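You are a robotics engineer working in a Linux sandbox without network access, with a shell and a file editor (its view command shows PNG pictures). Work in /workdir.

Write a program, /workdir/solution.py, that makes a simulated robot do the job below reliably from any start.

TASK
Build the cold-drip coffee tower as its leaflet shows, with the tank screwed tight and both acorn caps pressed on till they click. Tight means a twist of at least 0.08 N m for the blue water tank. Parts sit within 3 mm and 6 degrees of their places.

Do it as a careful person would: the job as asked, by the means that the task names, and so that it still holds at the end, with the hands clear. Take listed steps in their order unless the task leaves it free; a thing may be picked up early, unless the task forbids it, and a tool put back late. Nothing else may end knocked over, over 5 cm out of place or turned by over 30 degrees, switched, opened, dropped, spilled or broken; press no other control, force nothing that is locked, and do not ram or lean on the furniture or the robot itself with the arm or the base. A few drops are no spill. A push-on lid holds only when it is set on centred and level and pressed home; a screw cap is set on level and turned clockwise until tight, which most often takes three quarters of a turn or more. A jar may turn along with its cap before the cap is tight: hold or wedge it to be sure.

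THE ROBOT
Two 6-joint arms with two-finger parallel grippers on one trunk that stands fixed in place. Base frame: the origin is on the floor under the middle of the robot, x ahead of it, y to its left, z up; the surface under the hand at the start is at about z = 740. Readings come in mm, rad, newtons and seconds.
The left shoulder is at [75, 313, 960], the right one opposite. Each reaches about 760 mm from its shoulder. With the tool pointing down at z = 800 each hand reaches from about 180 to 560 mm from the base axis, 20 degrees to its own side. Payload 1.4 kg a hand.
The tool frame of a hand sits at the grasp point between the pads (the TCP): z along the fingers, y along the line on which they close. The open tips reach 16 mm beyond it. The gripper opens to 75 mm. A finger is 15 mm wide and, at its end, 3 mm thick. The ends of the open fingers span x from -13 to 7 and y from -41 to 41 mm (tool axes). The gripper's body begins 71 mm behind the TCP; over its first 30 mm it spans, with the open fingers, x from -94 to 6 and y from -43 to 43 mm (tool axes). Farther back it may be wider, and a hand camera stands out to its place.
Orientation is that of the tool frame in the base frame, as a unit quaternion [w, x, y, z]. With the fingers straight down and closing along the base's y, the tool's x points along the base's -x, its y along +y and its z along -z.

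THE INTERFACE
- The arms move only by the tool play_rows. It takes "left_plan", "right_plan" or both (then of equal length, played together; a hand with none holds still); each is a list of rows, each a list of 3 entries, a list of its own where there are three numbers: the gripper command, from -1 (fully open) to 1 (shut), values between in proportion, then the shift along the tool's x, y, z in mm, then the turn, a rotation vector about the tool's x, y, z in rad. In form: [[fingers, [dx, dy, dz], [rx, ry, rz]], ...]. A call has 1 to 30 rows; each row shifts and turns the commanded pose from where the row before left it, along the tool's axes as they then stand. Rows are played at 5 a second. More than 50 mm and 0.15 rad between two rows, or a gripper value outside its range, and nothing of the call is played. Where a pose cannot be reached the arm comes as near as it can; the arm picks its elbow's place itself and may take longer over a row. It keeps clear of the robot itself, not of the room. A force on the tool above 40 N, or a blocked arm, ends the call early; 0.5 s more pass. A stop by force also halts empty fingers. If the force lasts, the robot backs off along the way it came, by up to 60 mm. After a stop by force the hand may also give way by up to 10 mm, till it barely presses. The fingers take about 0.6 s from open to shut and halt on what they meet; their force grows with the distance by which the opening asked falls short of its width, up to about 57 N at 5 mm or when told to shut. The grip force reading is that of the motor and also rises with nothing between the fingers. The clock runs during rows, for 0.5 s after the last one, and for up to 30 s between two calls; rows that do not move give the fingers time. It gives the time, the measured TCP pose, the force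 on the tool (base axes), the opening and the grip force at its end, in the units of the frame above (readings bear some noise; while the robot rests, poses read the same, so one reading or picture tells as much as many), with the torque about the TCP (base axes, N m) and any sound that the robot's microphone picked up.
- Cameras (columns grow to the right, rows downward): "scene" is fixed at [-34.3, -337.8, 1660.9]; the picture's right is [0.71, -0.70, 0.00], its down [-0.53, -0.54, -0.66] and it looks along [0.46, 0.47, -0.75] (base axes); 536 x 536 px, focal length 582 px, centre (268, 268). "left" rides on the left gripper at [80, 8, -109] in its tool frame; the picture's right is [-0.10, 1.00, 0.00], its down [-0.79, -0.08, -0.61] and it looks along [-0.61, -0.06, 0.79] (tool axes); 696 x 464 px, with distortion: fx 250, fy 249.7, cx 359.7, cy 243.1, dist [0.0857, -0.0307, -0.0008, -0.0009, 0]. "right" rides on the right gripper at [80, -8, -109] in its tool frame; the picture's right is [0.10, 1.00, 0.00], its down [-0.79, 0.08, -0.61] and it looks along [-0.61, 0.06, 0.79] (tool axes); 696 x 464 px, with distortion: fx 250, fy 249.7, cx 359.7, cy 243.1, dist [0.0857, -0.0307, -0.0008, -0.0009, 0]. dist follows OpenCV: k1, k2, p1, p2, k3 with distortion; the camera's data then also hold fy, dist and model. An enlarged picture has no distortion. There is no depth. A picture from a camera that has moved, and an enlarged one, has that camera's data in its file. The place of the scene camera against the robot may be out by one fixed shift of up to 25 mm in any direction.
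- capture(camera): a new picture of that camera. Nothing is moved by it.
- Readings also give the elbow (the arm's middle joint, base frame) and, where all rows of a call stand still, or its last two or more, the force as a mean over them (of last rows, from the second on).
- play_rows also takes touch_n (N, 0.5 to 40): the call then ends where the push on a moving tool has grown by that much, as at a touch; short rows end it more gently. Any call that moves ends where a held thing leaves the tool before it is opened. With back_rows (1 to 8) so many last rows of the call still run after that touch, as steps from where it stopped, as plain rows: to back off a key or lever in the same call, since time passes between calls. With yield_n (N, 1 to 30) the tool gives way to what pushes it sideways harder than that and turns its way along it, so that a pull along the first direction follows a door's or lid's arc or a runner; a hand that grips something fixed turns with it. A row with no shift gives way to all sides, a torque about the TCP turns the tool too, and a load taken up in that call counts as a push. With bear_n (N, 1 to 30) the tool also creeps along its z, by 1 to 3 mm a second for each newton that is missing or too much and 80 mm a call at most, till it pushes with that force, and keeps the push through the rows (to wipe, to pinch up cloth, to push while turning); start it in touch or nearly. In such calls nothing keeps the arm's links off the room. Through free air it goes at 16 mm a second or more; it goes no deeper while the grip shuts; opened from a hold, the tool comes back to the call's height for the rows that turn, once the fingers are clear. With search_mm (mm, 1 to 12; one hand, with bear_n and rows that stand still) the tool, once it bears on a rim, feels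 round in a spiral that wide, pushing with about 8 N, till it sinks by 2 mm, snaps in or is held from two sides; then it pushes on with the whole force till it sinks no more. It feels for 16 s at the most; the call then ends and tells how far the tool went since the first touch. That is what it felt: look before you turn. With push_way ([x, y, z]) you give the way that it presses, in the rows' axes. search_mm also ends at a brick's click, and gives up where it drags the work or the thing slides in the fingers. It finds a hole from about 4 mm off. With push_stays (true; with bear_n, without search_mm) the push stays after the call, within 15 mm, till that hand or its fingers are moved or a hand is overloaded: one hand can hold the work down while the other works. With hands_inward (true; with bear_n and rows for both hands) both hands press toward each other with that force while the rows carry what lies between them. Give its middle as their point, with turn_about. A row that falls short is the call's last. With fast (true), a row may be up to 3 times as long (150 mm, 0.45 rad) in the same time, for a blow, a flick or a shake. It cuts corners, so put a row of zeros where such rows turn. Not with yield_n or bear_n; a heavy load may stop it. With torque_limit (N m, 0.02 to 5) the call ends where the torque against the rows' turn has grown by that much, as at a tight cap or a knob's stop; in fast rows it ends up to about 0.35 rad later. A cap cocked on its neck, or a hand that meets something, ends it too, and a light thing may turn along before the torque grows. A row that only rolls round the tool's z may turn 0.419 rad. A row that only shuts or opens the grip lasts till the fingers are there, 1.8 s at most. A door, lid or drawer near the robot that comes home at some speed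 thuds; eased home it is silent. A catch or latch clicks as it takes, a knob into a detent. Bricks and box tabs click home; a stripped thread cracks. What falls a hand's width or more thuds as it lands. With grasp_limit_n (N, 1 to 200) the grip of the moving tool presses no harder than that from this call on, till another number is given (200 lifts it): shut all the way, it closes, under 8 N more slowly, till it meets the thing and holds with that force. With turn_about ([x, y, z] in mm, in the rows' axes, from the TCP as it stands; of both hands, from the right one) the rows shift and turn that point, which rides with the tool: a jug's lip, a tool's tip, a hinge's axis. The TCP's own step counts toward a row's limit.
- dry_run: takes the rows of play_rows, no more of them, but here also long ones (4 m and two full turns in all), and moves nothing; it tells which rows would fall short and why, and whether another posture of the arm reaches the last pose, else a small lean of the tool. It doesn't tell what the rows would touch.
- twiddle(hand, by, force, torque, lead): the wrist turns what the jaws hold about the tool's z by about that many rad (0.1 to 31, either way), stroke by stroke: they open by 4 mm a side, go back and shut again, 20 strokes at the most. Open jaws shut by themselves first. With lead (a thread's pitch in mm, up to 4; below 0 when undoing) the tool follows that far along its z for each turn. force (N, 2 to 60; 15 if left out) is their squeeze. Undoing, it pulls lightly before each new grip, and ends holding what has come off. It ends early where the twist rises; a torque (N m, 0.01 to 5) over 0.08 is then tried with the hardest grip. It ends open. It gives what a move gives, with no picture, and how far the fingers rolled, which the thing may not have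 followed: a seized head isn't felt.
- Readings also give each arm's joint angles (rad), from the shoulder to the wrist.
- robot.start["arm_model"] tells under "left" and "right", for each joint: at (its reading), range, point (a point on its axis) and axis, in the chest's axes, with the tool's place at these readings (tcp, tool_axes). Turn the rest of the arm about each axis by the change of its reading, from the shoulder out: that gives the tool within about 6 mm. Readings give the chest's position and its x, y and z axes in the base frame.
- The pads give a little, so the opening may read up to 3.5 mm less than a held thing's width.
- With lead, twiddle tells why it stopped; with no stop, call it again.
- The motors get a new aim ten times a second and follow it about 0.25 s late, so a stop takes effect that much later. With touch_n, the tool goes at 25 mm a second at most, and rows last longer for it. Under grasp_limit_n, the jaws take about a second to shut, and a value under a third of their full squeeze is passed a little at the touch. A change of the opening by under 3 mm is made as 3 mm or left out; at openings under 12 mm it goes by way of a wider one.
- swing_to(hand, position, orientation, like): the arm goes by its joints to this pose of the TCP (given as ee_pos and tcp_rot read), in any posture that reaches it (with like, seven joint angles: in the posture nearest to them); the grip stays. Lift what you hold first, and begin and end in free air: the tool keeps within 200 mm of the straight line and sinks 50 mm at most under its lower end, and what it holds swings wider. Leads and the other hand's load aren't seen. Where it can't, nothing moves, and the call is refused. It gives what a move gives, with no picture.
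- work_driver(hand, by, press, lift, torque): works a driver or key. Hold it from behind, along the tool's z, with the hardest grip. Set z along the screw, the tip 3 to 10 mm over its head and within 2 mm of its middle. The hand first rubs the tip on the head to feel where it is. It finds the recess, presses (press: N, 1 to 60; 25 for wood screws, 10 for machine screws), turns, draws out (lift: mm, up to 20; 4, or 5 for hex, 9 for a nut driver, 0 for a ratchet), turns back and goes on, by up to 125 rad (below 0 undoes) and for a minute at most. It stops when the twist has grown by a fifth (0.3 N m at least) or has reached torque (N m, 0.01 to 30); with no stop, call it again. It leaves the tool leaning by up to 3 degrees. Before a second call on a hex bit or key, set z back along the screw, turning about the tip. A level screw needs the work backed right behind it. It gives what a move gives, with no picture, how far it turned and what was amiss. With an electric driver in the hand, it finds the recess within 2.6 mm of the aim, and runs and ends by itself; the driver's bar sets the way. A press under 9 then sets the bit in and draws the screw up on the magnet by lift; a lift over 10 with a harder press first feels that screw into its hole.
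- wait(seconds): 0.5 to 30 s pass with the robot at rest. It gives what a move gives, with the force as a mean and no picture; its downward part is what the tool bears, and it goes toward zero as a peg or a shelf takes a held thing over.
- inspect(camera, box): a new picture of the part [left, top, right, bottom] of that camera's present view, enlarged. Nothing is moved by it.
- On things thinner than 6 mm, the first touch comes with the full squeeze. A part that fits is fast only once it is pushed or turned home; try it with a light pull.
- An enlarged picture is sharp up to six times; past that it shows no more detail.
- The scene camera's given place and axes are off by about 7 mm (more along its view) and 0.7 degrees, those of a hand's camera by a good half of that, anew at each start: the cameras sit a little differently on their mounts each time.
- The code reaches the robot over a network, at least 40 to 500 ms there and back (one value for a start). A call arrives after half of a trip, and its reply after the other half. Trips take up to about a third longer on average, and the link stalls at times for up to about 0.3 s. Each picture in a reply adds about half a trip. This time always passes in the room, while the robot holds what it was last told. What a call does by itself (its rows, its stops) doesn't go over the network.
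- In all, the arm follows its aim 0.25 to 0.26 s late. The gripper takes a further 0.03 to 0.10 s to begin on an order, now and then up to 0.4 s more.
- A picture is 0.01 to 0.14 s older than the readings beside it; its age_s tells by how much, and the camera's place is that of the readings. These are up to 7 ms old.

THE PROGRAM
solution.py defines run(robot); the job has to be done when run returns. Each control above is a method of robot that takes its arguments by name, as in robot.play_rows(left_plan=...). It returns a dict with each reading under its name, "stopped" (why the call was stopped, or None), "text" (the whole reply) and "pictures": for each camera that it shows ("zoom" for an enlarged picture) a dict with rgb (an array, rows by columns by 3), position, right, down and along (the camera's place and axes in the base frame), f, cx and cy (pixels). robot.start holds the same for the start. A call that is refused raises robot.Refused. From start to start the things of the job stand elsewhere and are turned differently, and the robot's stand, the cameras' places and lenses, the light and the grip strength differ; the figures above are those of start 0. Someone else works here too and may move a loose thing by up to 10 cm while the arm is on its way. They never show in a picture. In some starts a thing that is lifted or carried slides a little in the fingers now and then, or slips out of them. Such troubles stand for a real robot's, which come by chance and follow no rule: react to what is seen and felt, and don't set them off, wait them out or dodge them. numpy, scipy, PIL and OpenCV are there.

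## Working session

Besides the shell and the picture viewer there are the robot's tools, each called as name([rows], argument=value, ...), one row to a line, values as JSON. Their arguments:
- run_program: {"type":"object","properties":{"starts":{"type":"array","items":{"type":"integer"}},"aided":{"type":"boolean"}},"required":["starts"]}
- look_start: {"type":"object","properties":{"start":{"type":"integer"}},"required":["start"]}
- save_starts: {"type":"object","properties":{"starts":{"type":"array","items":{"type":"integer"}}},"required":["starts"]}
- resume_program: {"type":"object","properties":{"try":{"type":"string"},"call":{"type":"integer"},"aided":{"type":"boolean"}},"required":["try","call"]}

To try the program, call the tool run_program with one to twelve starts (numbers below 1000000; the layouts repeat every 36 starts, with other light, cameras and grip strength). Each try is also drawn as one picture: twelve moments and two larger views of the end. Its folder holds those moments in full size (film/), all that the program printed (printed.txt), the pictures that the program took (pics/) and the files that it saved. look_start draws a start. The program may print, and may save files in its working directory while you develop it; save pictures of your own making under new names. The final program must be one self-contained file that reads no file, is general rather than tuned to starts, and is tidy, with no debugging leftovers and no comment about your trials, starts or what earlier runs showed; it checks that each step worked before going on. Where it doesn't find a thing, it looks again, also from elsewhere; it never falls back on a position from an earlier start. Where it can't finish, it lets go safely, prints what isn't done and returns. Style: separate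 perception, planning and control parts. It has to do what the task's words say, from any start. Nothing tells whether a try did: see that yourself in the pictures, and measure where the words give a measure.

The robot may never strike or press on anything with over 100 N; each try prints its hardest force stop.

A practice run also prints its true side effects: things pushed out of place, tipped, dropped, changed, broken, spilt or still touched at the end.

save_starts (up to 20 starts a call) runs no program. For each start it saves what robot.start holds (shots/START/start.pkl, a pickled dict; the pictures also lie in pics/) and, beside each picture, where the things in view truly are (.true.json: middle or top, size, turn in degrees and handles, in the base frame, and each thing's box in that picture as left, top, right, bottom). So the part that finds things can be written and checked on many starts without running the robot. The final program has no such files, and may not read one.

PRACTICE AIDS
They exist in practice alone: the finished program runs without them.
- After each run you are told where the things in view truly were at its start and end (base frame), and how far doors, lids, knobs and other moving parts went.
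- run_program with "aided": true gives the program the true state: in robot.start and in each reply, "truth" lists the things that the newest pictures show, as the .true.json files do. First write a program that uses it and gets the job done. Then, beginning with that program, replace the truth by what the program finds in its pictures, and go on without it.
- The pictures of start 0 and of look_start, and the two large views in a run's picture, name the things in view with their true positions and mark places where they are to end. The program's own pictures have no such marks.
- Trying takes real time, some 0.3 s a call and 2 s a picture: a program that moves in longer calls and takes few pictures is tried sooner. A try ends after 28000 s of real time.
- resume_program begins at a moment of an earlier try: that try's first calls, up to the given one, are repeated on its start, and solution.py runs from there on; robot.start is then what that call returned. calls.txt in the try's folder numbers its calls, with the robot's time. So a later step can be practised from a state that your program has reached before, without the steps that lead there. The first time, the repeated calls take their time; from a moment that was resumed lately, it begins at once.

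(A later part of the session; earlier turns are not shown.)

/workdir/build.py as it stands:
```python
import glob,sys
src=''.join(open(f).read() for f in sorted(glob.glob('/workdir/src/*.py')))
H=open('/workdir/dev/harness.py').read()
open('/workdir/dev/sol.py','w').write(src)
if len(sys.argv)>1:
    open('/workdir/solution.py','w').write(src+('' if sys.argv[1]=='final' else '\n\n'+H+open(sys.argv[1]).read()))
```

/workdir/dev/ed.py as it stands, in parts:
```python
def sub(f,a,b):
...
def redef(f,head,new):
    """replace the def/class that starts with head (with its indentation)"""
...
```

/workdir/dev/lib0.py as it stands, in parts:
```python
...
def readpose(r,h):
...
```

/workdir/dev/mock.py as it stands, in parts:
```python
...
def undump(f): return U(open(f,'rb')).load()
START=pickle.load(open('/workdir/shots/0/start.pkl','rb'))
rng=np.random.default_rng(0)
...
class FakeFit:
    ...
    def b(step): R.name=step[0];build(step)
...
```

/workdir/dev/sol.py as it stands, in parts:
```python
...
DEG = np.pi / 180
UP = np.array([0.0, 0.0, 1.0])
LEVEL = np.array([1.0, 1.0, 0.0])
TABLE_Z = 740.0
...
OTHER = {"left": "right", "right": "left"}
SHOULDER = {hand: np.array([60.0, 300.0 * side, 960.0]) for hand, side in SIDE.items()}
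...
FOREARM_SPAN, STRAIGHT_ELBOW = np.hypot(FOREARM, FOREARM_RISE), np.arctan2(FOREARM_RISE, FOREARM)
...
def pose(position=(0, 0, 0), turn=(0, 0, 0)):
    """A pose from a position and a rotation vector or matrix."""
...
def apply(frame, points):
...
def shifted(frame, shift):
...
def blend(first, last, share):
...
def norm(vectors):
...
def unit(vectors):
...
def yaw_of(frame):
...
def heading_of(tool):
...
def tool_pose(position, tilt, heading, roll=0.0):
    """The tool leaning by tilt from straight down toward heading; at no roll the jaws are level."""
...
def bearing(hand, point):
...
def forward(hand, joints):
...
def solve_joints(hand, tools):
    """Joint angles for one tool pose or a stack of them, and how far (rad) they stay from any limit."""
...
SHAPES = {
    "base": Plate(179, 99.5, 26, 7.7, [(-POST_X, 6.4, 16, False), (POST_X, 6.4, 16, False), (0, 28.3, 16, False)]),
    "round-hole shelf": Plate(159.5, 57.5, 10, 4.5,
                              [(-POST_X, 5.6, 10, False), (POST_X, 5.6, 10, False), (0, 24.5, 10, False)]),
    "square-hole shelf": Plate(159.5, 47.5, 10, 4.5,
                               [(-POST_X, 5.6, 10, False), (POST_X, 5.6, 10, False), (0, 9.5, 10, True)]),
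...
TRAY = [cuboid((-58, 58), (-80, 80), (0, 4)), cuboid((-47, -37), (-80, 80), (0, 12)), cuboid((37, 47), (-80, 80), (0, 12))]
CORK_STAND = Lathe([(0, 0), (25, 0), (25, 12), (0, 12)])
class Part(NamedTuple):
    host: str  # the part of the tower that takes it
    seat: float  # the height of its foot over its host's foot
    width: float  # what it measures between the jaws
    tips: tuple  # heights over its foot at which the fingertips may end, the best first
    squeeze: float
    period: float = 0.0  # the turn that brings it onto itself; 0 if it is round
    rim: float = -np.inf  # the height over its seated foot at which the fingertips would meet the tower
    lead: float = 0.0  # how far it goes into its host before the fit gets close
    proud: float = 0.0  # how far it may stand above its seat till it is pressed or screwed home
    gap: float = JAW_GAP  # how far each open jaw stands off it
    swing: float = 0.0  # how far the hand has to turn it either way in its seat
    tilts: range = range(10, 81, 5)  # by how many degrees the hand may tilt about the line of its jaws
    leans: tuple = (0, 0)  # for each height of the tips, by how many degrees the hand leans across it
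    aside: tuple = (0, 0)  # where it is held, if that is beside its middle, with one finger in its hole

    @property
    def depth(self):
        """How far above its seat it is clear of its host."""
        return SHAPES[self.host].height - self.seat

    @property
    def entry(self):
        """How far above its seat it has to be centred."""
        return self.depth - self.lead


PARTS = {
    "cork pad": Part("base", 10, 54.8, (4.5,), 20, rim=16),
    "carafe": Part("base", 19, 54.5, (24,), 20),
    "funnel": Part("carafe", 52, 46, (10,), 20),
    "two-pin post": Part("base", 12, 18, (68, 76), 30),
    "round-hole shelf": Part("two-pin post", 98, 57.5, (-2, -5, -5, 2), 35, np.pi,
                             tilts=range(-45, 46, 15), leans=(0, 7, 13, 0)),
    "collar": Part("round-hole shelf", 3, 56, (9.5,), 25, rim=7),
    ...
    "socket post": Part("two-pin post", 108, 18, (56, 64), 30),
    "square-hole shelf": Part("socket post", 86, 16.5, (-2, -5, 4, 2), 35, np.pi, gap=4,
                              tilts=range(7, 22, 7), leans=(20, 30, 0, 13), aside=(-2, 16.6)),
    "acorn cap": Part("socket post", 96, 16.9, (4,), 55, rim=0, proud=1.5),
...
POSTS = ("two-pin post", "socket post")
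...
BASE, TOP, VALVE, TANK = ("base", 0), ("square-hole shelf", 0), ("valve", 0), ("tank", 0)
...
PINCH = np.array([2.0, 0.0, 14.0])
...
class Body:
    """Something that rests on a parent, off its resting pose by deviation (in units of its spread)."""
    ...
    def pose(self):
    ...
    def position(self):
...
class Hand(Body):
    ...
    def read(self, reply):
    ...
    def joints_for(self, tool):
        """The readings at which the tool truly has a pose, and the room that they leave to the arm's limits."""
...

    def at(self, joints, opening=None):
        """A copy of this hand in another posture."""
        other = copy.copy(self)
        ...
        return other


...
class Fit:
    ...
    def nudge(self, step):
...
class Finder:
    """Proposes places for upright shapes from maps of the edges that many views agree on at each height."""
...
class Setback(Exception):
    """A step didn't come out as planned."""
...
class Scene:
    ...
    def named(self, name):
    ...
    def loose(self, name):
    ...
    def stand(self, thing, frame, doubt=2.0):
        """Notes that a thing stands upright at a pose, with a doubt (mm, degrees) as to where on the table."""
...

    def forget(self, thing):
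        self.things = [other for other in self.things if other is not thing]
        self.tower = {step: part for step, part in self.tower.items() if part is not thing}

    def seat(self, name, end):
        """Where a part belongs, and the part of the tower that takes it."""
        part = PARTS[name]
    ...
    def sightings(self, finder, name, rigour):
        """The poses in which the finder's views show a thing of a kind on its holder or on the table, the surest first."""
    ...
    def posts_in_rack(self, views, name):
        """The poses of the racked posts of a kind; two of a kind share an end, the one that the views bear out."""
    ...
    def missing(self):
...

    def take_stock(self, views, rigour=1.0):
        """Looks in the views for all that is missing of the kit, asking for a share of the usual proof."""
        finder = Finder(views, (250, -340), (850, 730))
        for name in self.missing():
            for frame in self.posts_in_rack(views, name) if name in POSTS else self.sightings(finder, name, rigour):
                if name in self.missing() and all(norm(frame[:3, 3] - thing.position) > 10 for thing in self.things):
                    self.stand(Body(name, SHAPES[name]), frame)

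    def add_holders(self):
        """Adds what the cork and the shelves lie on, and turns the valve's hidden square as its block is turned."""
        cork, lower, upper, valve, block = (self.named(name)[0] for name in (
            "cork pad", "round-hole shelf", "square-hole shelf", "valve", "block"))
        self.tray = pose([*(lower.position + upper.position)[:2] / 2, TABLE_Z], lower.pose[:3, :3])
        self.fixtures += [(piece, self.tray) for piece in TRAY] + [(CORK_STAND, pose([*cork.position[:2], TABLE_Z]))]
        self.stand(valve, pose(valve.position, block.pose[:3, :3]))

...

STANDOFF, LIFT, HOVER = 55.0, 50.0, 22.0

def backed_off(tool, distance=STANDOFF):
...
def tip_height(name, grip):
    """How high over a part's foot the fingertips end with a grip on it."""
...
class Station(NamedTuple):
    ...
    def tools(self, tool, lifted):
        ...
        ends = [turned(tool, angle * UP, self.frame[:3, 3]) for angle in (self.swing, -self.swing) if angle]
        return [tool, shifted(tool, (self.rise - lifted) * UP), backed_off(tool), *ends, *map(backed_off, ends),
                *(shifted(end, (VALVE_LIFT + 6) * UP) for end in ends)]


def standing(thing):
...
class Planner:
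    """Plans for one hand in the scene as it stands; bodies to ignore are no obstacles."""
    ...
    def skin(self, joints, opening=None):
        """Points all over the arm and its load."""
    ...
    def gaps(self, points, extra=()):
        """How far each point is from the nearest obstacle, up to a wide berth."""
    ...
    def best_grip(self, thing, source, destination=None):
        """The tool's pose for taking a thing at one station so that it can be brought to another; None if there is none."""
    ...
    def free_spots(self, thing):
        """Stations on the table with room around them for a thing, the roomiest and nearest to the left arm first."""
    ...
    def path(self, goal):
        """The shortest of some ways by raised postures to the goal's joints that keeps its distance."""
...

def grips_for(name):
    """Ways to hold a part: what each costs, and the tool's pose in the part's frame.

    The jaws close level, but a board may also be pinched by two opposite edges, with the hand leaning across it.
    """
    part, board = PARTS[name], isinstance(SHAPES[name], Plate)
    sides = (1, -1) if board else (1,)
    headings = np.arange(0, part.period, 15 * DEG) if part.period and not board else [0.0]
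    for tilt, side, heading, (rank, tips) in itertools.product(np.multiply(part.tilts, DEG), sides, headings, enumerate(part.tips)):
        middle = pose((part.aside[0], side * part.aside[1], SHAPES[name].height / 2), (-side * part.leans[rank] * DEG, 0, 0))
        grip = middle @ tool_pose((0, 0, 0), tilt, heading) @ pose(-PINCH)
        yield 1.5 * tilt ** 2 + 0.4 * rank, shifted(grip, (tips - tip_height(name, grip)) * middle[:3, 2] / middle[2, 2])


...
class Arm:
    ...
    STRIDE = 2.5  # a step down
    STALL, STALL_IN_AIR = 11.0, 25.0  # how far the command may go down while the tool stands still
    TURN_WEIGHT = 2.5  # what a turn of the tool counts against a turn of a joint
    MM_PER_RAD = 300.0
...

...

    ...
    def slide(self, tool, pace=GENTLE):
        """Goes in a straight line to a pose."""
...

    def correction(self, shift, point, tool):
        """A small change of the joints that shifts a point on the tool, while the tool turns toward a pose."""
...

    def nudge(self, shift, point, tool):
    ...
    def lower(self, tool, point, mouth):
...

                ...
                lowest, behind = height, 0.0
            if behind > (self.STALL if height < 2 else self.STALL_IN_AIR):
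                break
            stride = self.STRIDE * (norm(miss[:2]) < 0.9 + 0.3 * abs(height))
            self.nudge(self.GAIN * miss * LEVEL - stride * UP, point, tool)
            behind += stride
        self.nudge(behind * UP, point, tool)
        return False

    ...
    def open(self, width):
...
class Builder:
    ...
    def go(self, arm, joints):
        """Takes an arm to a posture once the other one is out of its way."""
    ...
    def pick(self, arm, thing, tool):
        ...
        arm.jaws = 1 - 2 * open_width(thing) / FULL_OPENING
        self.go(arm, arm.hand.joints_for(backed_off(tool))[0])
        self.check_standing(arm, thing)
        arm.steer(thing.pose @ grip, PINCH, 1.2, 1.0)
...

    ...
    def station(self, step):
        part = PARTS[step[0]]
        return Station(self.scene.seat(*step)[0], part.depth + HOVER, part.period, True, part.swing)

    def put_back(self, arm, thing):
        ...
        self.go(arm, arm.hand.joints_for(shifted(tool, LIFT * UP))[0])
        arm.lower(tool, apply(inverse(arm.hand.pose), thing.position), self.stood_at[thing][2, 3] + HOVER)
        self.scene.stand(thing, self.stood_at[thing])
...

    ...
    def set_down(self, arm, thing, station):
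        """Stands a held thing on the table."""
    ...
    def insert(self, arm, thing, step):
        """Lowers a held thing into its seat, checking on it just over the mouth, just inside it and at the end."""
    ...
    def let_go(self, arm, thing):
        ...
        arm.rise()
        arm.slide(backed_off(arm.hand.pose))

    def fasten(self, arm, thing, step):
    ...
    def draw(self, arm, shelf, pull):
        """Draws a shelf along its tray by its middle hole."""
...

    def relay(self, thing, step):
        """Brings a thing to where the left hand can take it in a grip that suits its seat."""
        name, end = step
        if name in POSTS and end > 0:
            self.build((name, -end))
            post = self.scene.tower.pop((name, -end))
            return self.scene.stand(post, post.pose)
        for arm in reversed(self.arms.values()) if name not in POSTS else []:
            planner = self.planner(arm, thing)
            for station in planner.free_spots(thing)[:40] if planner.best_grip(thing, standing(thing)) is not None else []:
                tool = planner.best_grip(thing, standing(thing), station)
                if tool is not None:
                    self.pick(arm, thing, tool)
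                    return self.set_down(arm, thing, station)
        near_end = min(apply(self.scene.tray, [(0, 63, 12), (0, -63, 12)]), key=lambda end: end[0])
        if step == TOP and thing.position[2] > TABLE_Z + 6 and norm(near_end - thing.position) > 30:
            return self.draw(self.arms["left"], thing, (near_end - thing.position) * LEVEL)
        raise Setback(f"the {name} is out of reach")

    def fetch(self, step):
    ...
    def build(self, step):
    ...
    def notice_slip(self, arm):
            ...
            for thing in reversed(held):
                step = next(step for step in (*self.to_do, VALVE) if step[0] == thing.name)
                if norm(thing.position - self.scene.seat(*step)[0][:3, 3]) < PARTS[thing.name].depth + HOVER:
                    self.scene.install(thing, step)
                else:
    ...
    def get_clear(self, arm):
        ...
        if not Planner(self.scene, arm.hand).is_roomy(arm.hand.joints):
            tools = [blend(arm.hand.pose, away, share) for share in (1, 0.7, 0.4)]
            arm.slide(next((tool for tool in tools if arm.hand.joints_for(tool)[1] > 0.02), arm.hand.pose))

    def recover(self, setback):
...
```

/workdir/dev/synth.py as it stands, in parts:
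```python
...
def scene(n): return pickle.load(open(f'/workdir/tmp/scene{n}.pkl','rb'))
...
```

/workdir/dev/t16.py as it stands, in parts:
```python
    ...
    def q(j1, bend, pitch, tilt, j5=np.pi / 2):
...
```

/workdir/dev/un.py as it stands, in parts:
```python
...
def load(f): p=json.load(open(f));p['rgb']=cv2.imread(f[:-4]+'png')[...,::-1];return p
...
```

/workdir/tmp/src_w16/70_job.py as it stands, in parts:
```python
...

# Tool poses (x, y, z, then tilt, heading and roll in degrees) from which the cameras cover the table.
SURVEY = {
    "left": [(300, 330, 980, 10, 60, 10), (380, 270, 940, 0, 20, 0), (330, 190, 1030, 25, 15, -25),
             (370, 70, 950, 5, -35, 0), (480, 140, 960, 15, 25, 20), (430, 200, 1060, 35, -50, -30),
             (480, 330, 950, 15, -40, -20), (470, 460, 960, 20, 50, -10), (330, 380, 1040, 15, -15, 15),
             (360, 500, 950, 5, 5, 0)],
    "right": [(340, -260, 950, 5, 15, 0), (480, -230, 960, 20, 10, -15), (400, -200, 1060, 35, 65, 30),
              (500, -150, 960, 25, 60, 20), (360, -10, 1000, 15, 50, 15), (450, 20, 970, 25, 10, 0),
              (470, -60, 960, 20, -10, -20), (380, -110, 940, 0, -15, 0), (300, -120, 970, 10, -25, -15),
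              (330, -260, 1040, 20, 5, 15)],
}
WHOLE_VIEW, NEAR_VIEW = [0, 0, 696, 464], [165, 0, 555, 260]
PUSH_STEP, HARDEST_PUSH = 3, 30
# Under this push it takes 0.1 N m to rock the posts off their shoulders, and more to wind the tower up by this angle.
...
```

```bash
cd /workdir && python3 - <<'E'
import sys; sys.path.insert(0,'dev')
from ed import *
sub('30','''    tilts: range = range(10, 81, 5)  # by how many degrees the hand may tilt about the line of its jaws
    leans: tuple = (0, 0)  # for each height of the tips, by how many degrees the hand leans across it
    aside: tuple = (0, 0)  # where it is held, if that is beside its middle, with one finger in its hole
''','''    leans: tuple = (0, 0)  # for each height of the tips, by how many degrees the hand leans across it
''')
sub('30','''35, np.pi,
                             tilts=range(-45, 46, 15), leans=(0, 7, 13, 0)),''','''35, np.pi, leans=(0, 7, 13, 0)),''')
sub('30','''86, 16.5, (-2, -5, 4, 2), 35, np.pi, gap=4,
                              tilts=range(7, 22, 7), leans=(20, 30, 0, 13), aside=(-2, 16.6)),''','''86, 47.5, (-2, -5, -5, 2), 35, np.pi, leans=(0, 7, 13, 0)),''')
redef('50','def grips_for','''def grips_for(name):
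    """Ways to hold a part: what each costs, and the tool's pose in the part's frame.

    The jaws close level, but a board may also be pinched by two opposite edges, with the hand leaning across it.
    """
    part, board = PARTS[name], isinstance(SHAPES[name], Plate)
    tilts, sides = (np.arange(-45, 46, 15), (1, -1)) if board else (np.arange(10, 81, 5), (1,))
    headings = np.arange(0, part.period, 15 * DEG) if part.period and not board else [0.0]
    for tilt, side, heading, (rank, tips) in itertools.product(tilts * DEG, sides, headings, enumerate(part.tips)):
        grip = pose(turn=(side * part.leans[rank] * DEG, 0, 0)) @ tool_pose((0, 0, 0), tilt, heading) @ pose(-PINCH)
        yield 1.5 * tilt ** 2 + 0.4 * rank, shifted(grip, (tips - tip_height(name, grip)) * UP)
''')
E
python3 build.py; grep -n "_old_hand" dev/mock.py || sed -i 's/^START=pickle/def _old_hand(self,d):\n    vars(self).update(d)\n    if np.ndim(self.stand)==2: self.stand=np.r_[self.stand[:3,3],rotvec(self.stand)]\nHand.__setstate__=_old_hand\nSTART=pickle/' dev/mock.py
cat > tmp/r.py <<'E'
import sys; sys.path.insert(0,'/workdir/dev')
from synth import *
name='square-hole shelf'
def slack(h,b,rise,back,lean,tilts):
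    """how much farther the base could be"""
    best=-99
    for tilt,side,flip in itertools.product(tilts,(1,-1),(0,np.pi)):
        g=pose(turn=(side*lean*DEG,0,0))@tool_pose((0,0,0),tilt*DEG,0)@pose(-PINCH);g=shifted(g,(-5-tip_height(name,g))*UP)
        T=shifted(b,(946-740+1)*UP)@pose(turn=flip*UP)@g;way=unit((b[:3,3]-SHOULDER['left'])*LEVEL)
        for d in range(60,best,-3):
            U=shifted(T,d*way)
            if min(h.joints_for(t)[1] for t in (U,shifted(U,(rise-1)*UP),backed_off(U,back)))>0.05: best=d;bt=tilt;break
    return '%d(%d)'%(best,bt)
for n in N:
    S=scene(n);b=S.named('base')[0].pose;h=S.hands['left'];T=(0,-15,15,-30,30,-45,45)
    print(n,b[:2,3].round(),'%.0f'%((yaw_of(b)-bearing('left',b[:3,3]))/DEG),slack(h,b,41,55,13,T),slack(h,b,33,40,13,T),slack(h,b,33,40,15,T),slack(h,b,33,40,13,T[:3]))
E
python3 tmp/r.py
```

```text
72 [522. 221.] 124 60(-30) 60(-30) 60(-30) 45(15)
73 [503. 230.] 84 57(-15) 60(0) 60(0) 60(0)
74 [537. 176.] 75 51(-45) 57(-45) 60(-30) 42(-15)
39 [564. 222.] 70 57(-45) 60(-45) 60(-45) 33(-15)
4 [546. 220.] 116 60(-30) 60(-15) 60(-15) 60(-15)
77 [550. 236.] 109 60(-30) 60(-30) 60(-30) 48(-15)
42 [548. 208.] 130 60(45) 60(30) 60(30) 15(15)
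7 [496. 173.] 85 45(0) 54(0) 60(0) 54(0)
80 [494. 204.] 85 57(-15) 60(0) 60(0) 60(0)
46 [532. 227.] 101 24(-30) 36(-30) 51(-30) 30(-15)
83 [490. 240.] 108 60(-15) 60(0) 60(0) 60(0)
84 [554. 172.] 117 60(-30) 60(-30) 60(-30) 42(-15)
85 [516. 209.] 64 60(-15) 60(-15) 60(-15) 60(-15)
14 [546. 243.] 68 60(-30) 60(-30) 60(-15) 48(-15)
51 [518. 224.] 103 51(-30) 60(-30) 60(-15) 51(-15)
52 [551. 192.] 100 15(-15) 27(-30) 36(-30) 21(-15)
89 [551. 208.] 118 60(-30) 60(-15) 60(-15) 60(-15)
90 [563. 202.] 72 45(-45) 48(-45) 54(-45) 27(-15)
55 [558. 237.] 115 60(-30) 60(-30) 60(-15) 54(-15)
20 [519. 178.] 113 60(-15) 60(-15) 60(-15) 60(-15)
21 [553. 220.] 90 -6(0) 6(0) 18(0) 6(0)
22 [566. 194.] 111 54(-45) 57(-45) 60(-45) 30(-15)
23 [514. 190.] 85 24(-15) 36(-15) 48(-15) 36(-15)
24 [536. 187.] 123 60(-30) 60(-30) 60(-30) 24(15)
25 [533. 228.] 125 60(-30) 60(-30) 60(-30) 27(15)
26 [565. 214.] 75 27(-30) 36(-45) 42(-45) 21(-15)
27 [511. 231.] 71 60(-15) 60(0) 60(0) 60(0)
28 [500. 220.] 116 60(-15) 60(-15) 60(0) 60(-15)
29 [520. 188.] 75 60(-30) 60(-15) 60(-15) 60(-15)
30 [500. 197.] 106 60(-15) 60(0) 60(0) 60(0)
31 [510. 167.] 85 30(0) 39(0) 54(-15) 39(0)
```

```bash
cd /workdir && python3 - <<'E'
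import sys; sys.path.insert(0,'dev')
from ed import *
sub('30','''86, 47.5, (-2, -5, -5, 2), 35, np.pi, leans=(0, 7, 13, 0)),''','''86, 47.5, (-2, -5, -5, 2, -6), 35, np.pi, leans=(0, 7, 13, 0, 15), hover=15),''')
sub('30','''the hand leans across it
''','''the hand leans across it
    hover: float = 22.0  # how far over its host it is brought before it is measured
''')
sub('50','STANDOFF, LIFT, HOVER = 55.0, 50.0, 22.0','STANDOFF, LIFT = 55.0, 50.0')
sub('50','''        return [tool, shifted(tool, (self.rise - lifted) * UP), backed_off(tool), *ends, *map(backed_off, ends),
''','''        away = backed_off(tool, 0.7 * STANDOFF if self.in_tower else STANDOFF)
        return [tool, shifted(tool, (self.rise - lifted) * UP), away, *ends, *map(backed_off, ends),
''')
sub('40','''    def at(self, joints''','''    def toward(self, first, last):
        """The farthest pose on the way from one pose to another that the arm reaches."""
        tools = (blend(first, last, share) for share in (1, 0.85, 0.7, 0.55, 0.4))
        return next((tool for tool in tools if self.joints_for(tool)[1] > 0.035), first)

    def at(self, joints''')
sub('70','part.depth + HOVER, part.period','part.depth + part.hover, part.period')
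sub('70','self.stood_at[thing][2, 3] + HOVER)','self.stood_at[thing][2, 3] + LIFT / 2)')
sub('70','''                step = next(step for step in (*self.to_do, VALVE) if step[0] == thing.name)
                if norm(thing.position - self.scene.seat(*step)[0][:3, 3]) < PARTS[thing.name].depth + HOVER:
''','''                step = next(step for step in (*self.to_do, VALVE) if step[0] == thing.name)
                if norm(thing.position - self.station(step).frame[:3, 3]) < self.station(step).rise:
''')
sub('70','''        arm.slide(backed_off(arm.hand.pose))
''','''        arm.retreat(backed_off(arm.hand.pose))
''')
sub('70','''            tools = [blend(arm.hand.pose, away, share) for share in (1, 0.7, 0.4)]
            arm.slide(next((tool for tool in tools if arm.hand.joints_for(tool)[1] > 0.02), arm.hand.pose))
''','''            arm.retreat(away)
''')
sub('70','''        self.go(arm, arm.hand.joints_for(backed_off(tool))[0])
        self.watch''','''        self.go(arm, arm.hand.joints_for(arm.hand.toward(tool, backed_off(tool)))[0])
        self.watch''')
sub('60','''    def correction(''','''    def retreat(self, tool):
        """Goes in a straight line toward a pose, as far as the arm reaches."""
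        self.slide(self.hand.toward(self.hand.pose, tool))

    def correction(''')
redef('70','    def relay','''    def relay(self, thing, step):
        """Brings a thing to where the left hand can take it in a grip that suits its seat."""
        name, end = step
        near_end = min(apply(self.scene.tray, [(0, 63, 12), (0, -63, 12)]), key=lambda end: end[0])
        if step == TOP and thing.position[2] > TABLE_Z + 6 and norm(near_end - thing.position) > 30:
            return self.draw(self.arms["left"], thing, (near_end - thing.position) * LEVEL)
        if name in POSTS and end > 0:
            self.build((name, -end))
            post = self.scene.tower.pop((name, -end))
            return self.scene.stand(post, post.pose)
        for arm in reversed(self.arms.values()) if name not in POSTS else []:
            planner = self.planner(arm, thing)
            for station in planner.free_spots(thing)[:40] if planner.best_grip(thing, standing(thing)) is not None else []:
                tool = planner.best_grip(thing, standing(thing), station)
                if tool is not None:
                    self.pick(arm, thing, tool)
                    return self.set_down(arm, thing, station)
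        raise Setback(f"the {name} is out of reach")
''')
E
python3 build.py; grep -n HOVER src/* dev/mock.py dev/harness.py | cut -c1-100
cat > tmp/l.py <<'E'
import sys; sys.path.insert(0,'/workdir/dev')
from relook import *
for run in sorted(glob.glob('runs/101_*')+glob.glob('runs/098_*')):
    L=lib0.load(run);Z=[];seq=[]
    for c,(a,b) in enumerate(zip(L[1:],L[2:])):
        if b['name']=='play_rows' and 'lower' in b['tag']['where'] and a['name']=='play_rows':
            n=b['tag']['h'];q=solve_joints(n,lib0.readpose(a['r'],n))[0];cmd=b['tag']['before']
            Z.append((apply(forward(n,q),PINCH)[2]-apply(forward(n,cmd),PINCH)[2],c))
    Z=np.array(Z);print(run[5:],np.percentile(Z[:,0],[50,90,99,100]),int(Z[Z[:,0].argmax(),1]))
E
python3 tmp/l.py
```

```text
098_start72 [ 1.4  7.2 16.4 20. ] 1274
098_start73 [0.  4.6 6.4 8.1] 240
098_start74 [-0.6  5.4 10.8 11.1] 245
098_start77 [ 2.8  7.   9.1 10.9] 211
098_start80 [ 2.2  7.1 19.3 27.6] 345
098_start81 [1.5 6.5 7.9 8.5] 290
098_start84 [-1.1  5.   7.   9.2] 682
098_start85 [ 1.7  6.9 11.6 18. ] 1124
098_start89 [ 1.5  6.7 12.8 12.8] 259
098_start90 [3.1 6.4 7.5 7.7] 158
101_start108 [ 4.3 50.2 71.5 80.2] 1267
101_start112 [2.5 7.2 9.2 9.3] 256
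101_start118 [ 3.9  8.4 24.1 25.9] 418
101_start122 [3.5 7.1 7.8 7.8] 138
101_start125 [3.4 7.1 7.6 7.8] 121
101_start21 [5.3 6.8 9.8 9.9] 109
101_start22 [14.5 64.3 82.8 85.5] 617
101_start25 [4.1 7.1 9.  9.4] 210
101_start26 [ 4.   9.1 30.8 34.3] 495
101_start28 [ 3.9  6.4 14.  16.2] 154
```

```bash
cd /workdir && python3 - <<'E'
import sys; sys.path.insert(0,'dev')
from ed import *
sub('60','''    TURN_WEIGHT =''','''    MOST_LEAD = 24.0  # how far it may lie below the tool in all
    TURN_WEIGHT =''')
sub('60','''            if behind > (self.STALL if height < 2 else self.STALL_IN_AIR):
                break
''','''            lead = (apply(self.hand.pose, point) - apply(self.hand.at(self.command).pose, point))[2]
            if behind > (self.STALL if height < 2 else self.STALL_IN_AIR) or lead > self.MOST_LEAD:
                break
''')
sub('60','self.nudge(behind * UP, point, tool)','self.nudge(max(behind, lead - self.STALL) * UP, point, tool)')
redef('44','    def forget','''    def forget(self, thing):
        """Gives up a thing; with a post also those in the rack, since that may have moved."""
        racked = [post for name in POSTS for post in self.loose(name) if thing.name in POSTS and not post.parent]
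        self.things = [other for other in self.things if other not in (thing, *racked)]
        self.tower = {step: part for step, part in self.tower.items() if part is not thing}
''')
redef('44','    def take_stock','''    def take_stock(self, views, rigour=1.0):
        """Looks in the views for the holders and all that is missing of the kit, asking for a share of the usual proof."""
        finder = Finder(views, (250, -340), (850, 730))
        for holder in self.named("rack") + self.named("block"):
            self.stand(holder, [*self.sightings(finder, holder.name, 1.0), holder.pose][0])
        for name in self.missing():
            for frame in self.posts_in_rack(views, name) if name in POSTS else self.sightings(finder, name, rigour):
                if name in self.missing() and all(norm(frame[:3, 3] - thing.position) > 10 for thing in self.things):
                    self.stand(Body(name, SHAPES[name]), frame)
        for valve, block in itertools.product(self.loose("valve"), self.named("block")):
            if not valve.parent:  # its square is hidden in the block, and turned as that is
                self.stand(valve, pose(valve.position, block.pose[:3, :3]))
''')
redef('44','    def add_holders','''    def add_holders(self):
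        """Adds what the cork and the shelves lie on."""
        cork, lower, upper = (self.named(name)[0] for name in ("cork pad", "round-hole shelf", "square-hole shelf"))
        self.tray = pose([*(lower.position + upper.position)[:2] / 2, TABLE_Z], lower.pose[:3, :3])
        self.fixtures += [(piece, self.tray) for piece in TRAY] + [(CORK_STAND, pose([*cork.position[:2], TABLE_Z]))]
''')
E
python3 build.py
cat > tmp/r2.py <<'E'
import sys; sys.path.insert(0,'/workdir/dev')
from synth import *
def row(n,j1,bend,pitch,tilt):
    j2,j3=pitch-bend/2,STRAIGHT_ELBOW+bend;T=forward(n,np.array([j1,j2,j3,np.pi-tilt*DEG-j2-j3,np.pi/2,0]));hd=5*round(heading_of(T)/DEG/5)
    P=[np.round(T[:3,3]/5)*5+d for d in itertools.product((-5,0,5),repeat=3)]
    p=min(P,key=lambda p:abs(solve_joints(n,tool_pose(p,tilt*DEG,hd*DEG))[0][2]-j3));q=solve_joints(n,tool_pose(p,tilt*DEG,hd*DEG))[0]
    worst=[]
    for s in N:
        S=scene(s);Planner.WIDE_BERTH=200.;pl=Planner(S,S.hands[n],[S.hands[OTHER[n]]]);worst.append(pl.gaps(pl.skin(q)).min())
    print(n,p,tilt,hd,'bend %.2f'%(q[2]-STRAIGHT_ELBOW),q.round(2).tolist(),np.sort(worst)[:4])
row('left',0.5,0.22,1.12,35);row('left',-0.25,0.33,1.08,25);row('right',0.5,0.22,1.12,35);row('right',0.1,0.33,1.1,30)
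E
python3 tmp/r2.py
```

```text
left [570.  25. 970.] 35 -30 bend 0.22 [0.49, 0.99, 0.46, 1.08, 1.55, -0.03] [75.97  83.365 85.745 86.337]
left [575. 425. 965.] 25 15 bend 0.33 [-0.24, 0.91, 0.57, 1.22, 1.58, 0.02] [142.577 155.612 156.207 156.376]
right [570. -25. 970.] 35 30 bend 0.22 [0.49, 0.99, 0.46, 1.08, 1.55, -0.03] [72.166 76.881 82.139 82.462]
right [ 610. -240.  965.] 30 5 bend 0.34 [0.11, 0.92, 0.58, 1.11, 1.58, 0.02] [ 89.784  95.556  97.926 100.518]
```

```bash
cd /workdir && python3 - <<'E'
import sys,re; sys.path.insert(0,'dev')
s=open('src/70_job.py').read()
a=s.index('# Tool poses (x');b=s.index('WHOLE_VIEW, NEAR')
s=s[:a]+'''# Tool poses (x, y, z, then tilt, heading and roll in degrees) from which the cameras cover the table.
# For the calibration, each arm is nearly straight in two of them.
SURVEY = {
    "left": [(300, 330, 980, 10, 60, 10), (380, 270, 940, 0, 20, 0), (330, 190, 1030, 25, 15, -25),
             (370, 70, 950, 5, -35, 0), (570, 25, 970, 35, -30, 0), (480, 140, 960, 15, 25, 20),
             (430, 200, 1060, 35, -50, -30), (480, 330, 950, 15, -40, -20), (575, 425, 965, 25, 15, 0),
             (470, 460, 960, 20, 50, -10), (330, 380, 1040, 15, -15, 15), (360, 500, 950, 5, 5, 0)],
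    "right": [(340, -260, 950, 5, 15, 0), (480, -230, 960, 20, 10, -15), (610, -240, 965, 30, 5, 0),
              (400, -200, 1060, 35, 65, 30), (500, -150, 960, 25, 60, 20), (360, -10, 1000, 15, 50, 15),
              (450, 20, 970, 25, 10, 0), (570, -25, 970, 35, 30, 0), (470, -60, 960, 20, -10, -20),
              (380, -110, 940, 0, -15, 0), (300, -120, 970, 10, -25, -15), (330, -260, 1040, 20, 5, 15)],
}
'''+s[b:]
open('src/70_job.py','w').write(s)
E
python3 build.py; (python3 dev/synth.py 21 25 28 26 22 52 46 23 31 4 14 89 > tmp/m1.txt 2>&1 &  python3 dev/synth.py s0 s1 s2 s3 s4 s5 s6 s7 s8 s9 s10 s11 > tmp/m2.txt 2>&1; wait); cut -c1-200 tmp/m1.txt tmp/m2.txt | head -60
```

```text
21 b552,219,80 r633,-43,77 ok 755s cpu 35 corL30/+84 carL15/+36 funL20/+24 twoL50/-18 twoL50/-30 rouL7/+9 colL20/+0 cupL25/-12 filL30/-24 disL25/-36 socL50/-42 socL70/-78 squL13/+8 acoL30/-48 acoL40/-
25 b533,228,116 r688,-73,90 ok 797s cpu 37 corL15/+24 carL15/+36 funL15/+24 twoL60/-29 twoL70/-41 rouL15/+86 colL20/+0 cupL20/-12 filL25/-24 disL20/-36 socR65/+19 socL35/-16 socR65/+19 squL30/+85 acoL
28 b499,220,105 r595,-49,95 ok 757s cpu 32 corL35/+72 carL10/+36 funL10/+12 twoL40/-24 twoL45/-36 rouL15/+85 colL15/+0 cupL15/-12 filL20/-24 disL15/-36 socL50/-36 socL65/-12 squL45/+85 acoL20/-48 acoL
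26 b565,213,65 r639,-53,115 ok 752s cpu 34 corL25/+84 carL20/+24 funL20/+12 twoL40/-29 twoL50/-29 rouL13/+1 colL25/+0 cupL25/-24 filL30/-12 disL25/-36 socL60/-53 socR60/+19 squL20/+51 acoL35/-48 acoL3
22 b565,194,98 r689,-75,96 ok 748s cpu 33 corL25/+84 carL20/+36 funL20/+0 twoL55/-23 twoL65/-35 rouL17/-56 colL25/+0 cupL30/-24 filL30/-12 disL30/-48 socL70/-35 socR60/+13 squL13/+10 acoL30/-36 acoL40
52 b550,191,87 r659,-82,97 ok 743s cpu 30 corL25/+0 carL15/+36 funL20/+24 twoL50/-23 twoL60/-35 rouL7/-7 colL20/+0 cupL25/-24 filL30/-24 disL25/-36 socL65/-47 socR60/+13 squL13/-7 acoL30/-36 acoL35/-4
46 b532,227,91 r619,-101,98 ok 769s cpu 31 corL35/+72 carL15/+24 funL15/+12 twoL50/-33 twoL55/-57 rouL13/+2 colL20/+0 cupL25/-12 filL25/-24 disL25/-36 socL65/-9 socR60/+15 DRAW squL13/+2 acoL30/-48 ac
23 b513,190,70 r686,-55,60 ok 754s cpu 35 corL10/+12 carL15/+24 funL15/+24 twoL65/-24 twoL70/-24 rouL7/-1 colL15/+0 cupL20/-24 filL25/-36 disL20/-36 socL65/-48 socL70/-60 squL13/-1 acoL30/-48 acoR45/+
31 b510,167,68 r604,-96,81 ok 751s cpu 33 corL35/+84 carL10/+36 funL10/+24 twoL45/-27 twoL50/-39 rouL0/-65 colL15/+12 cupL20/-12 filL20/-24 disL20/-36 socL65/-75 socL70/-75 squL13/+25 acoL30/-48 acoL2
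4 b546,219,106 r720,-64,71 ok 810s cpu 39 corL30/+84 carL15/+36 funL15/+24 twoL70/-24 twoL75/-36 rouL15/+95 colL20/+12 cupL25/+0 filL25/-12 disL25/-36 socR65/+24 socL35/-14 socR65/+12 DRAW squL20/-45 
14 b546,242,61 r688,-64,62 ok 763s cpu 33 corL15/+12 carL15/+36 funL20/+24 twoL65/-34 twoL65/-22 rouL17/+43 colL20/+0 cupL25/-12 filL30/-24 disL25/-36 socL70/-58 socR60/+14 DRAW squL20/+28 acoL35/-48 
89 b550,208,107 r678,63,95 ok 753s cpu 34 corL15/+12 carL15/+24 funL20/+12 twoL40/-12 twoL50/-12 rouL20/-33 colL20/-12 cupL25/-12 filL30/-24 disL25/-36 socL50/-12 socL60/-36 DRAW squL20/-33 acoL25/-36
Trying again: the square-hole shelf can't be put in as it was held.
s0 b537,223,91 r610,-79,110 ok 788s cpu 35 corL10/+12 carL10/+36 funL15/+12 twoL40/-33 twoL50/-45 rouL7/-10 colL20/+0 cupL20/-12 filL25/-36 disL20/-36 socL55/-57 socR60/+15 squL20/+40 squL20/+40 acoL2
s1 b555,197,91 r688,-64,62 ok 770s cpu 35 corL15/+36 carL15/+24 funL20/+24 twoL65/-34 twoL65/-22 rouL7/-14 colL20/+0 cupL25/-12 filL30/-36 disL25/-48 socL65/-46 socL70/-58 DRAW squL20/-64 acoL30/-36 a
Trying again: no free way for the left arm.
Trying again: no free way for the left arm.
Trying again: no free way for the left arm.
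Trying again: no free way for the left arm.
s2 b554,172,95 r627,-62,117 FAIL [('socket post', 1)] Setback('no free way for the left arm') ['assemble', 'persist', 'persist', '<lambda>', 'b', 'build', 'put_in', 'fetch', '<lambda>', 'pick', 'go', 
s3 b553,211,61 r687,-45,94 ok 750s cpu 34 corL25/+84 carL15/+24 funL20/+12 twoL55/-25 twoL60/-25 rouL17/+67 colL20/+0 cupL25/-24 filL30/-12 disL25/-36 socL65/-37 socR55/+11 squL20/+51 acoL35/-48 acoL3
s4 b568,171,95 r595,-49,95 ok 752s cpu 35 corL20/+24 carL20/+36 funL25/+24 twoL35/-24 twoL45/-36 rouL17/-66 colL25/+0 cupL30/-24 filL35/-24 disL30/-36 socL50/-48 socL60/-60 squL20/-51 acoL30/-48 acoL4
s5 b530,187,58 r597,-80,68 ok 744s cpu 34 corL35/+72 carL15/+36 funL15/+24 twoL50/-27 twoL50/-27 rouL17/+74 colL20/+0 cupL25/-12 filL25/-24 disL25/-36 socL55/-15 socL60/-27 squL20/+58 acoL35/-48 acoL4
s6 b550,208,62 r659,-82,97 ok 753s cpu 26 corL15/+12 carL15/+36 funL20/+24 twoL50/-23 twoL55/-35 rouL17/+43 colL20/+0 cupL25/-24 filL30/-24 disL25/-48 socL70/-59 socR55/+13 squL32/+46 acoL35/-48 acoL3
s7 b551,183,75 r689,-75,96 ok 790s cpu 35 corL20/+36 carL20/+24 funL20/+24 twoL60/-23 twoL65/-35 rouL13/-14 colL25/+0 cupL25/-12 filL30/-24 disL25/-36 socR55/+13 socL30/-21 socR55/+13 DRAW squL15/-14 
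s8 b523,194,62 r699,-44,95 ok 753s cpu 31 corL35/+84 carL10/+36 funL15/+12 twoL55/-13 twoL65/-25 rouL15/-65 colL15/+0 cupL20/-12 filL25/-36 disL20/-48 socL70/-37 socR55/+11 squL20/+75 acoL30/-48 acoL2
s9 b537,227,102 r640,-54,105 ok 775s cpu 33 corL10/+12 carL10/+36 funL15/+24 twoL45/-27 twoL50/-27 rouL30/+68 colL15/+0 cupL20/-24 filL25/-24 disL20/-48 socL65/-63 socR60/+21 DRAW squL31/+80 acoL25/-4
s10 b555,176,89 r597,-69,87 ok 762s cpu 36 corL15/+24 carL20/+36 funL20/+24 twoL40/-32 twoL45/-32 rouL7/-4 colL25/+0 cupL25/-12 filL30/-24 disL25/-36 socL50/-44 socL65/-8 DRAW squL20/-54 acoL30/-48 ac
s11 b529,218,73 r608,-96,80 ok 756s cpu 35 corL35/+84 carL15/+36 funL15/+24 twoL50/-27 twoL55/-39 rouL7/+25 colL20/+12 cupL20/-12 filL25/-24 disL20/-36 socL60/-63 socR55/+9 squL13/+25 acoL30/-48 acoL3
```

```bash
cd /workdir && ls && wc -l src/* && cat build.py | head -50
```

```text
build.py
dev
mont.py
pics
runs
shots
solution.py
src
src_w8
start0
tmp
   167 src/10_geometry.py
   211 src/20_shapes.py
   118 src/30_kit.py
   171 src/40_perception.py
   181 src/41_fit.py
   147 src/42_calibration.py
    56 src/43_finder.py
   207 src/44_scene.py
   212 src/50_planning.py
   172 src/60_control.py
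   507 src/70_job.py
  2149 total
import glob,sys
src=''.join(open(f).read() for f in sorted(glob.glob('/workdir/src/*.py')))
H=open('/workdir/dev/harness.py').read()
open('/workdir/dev/sol.py','w').write(src)
if len(sys.argv)>1:
    open('/workdir/solution.py','w').write(src+('' if sys.argv[1]=='final' else '\n\n'+H+open(sys.argv[1]).read()))
```

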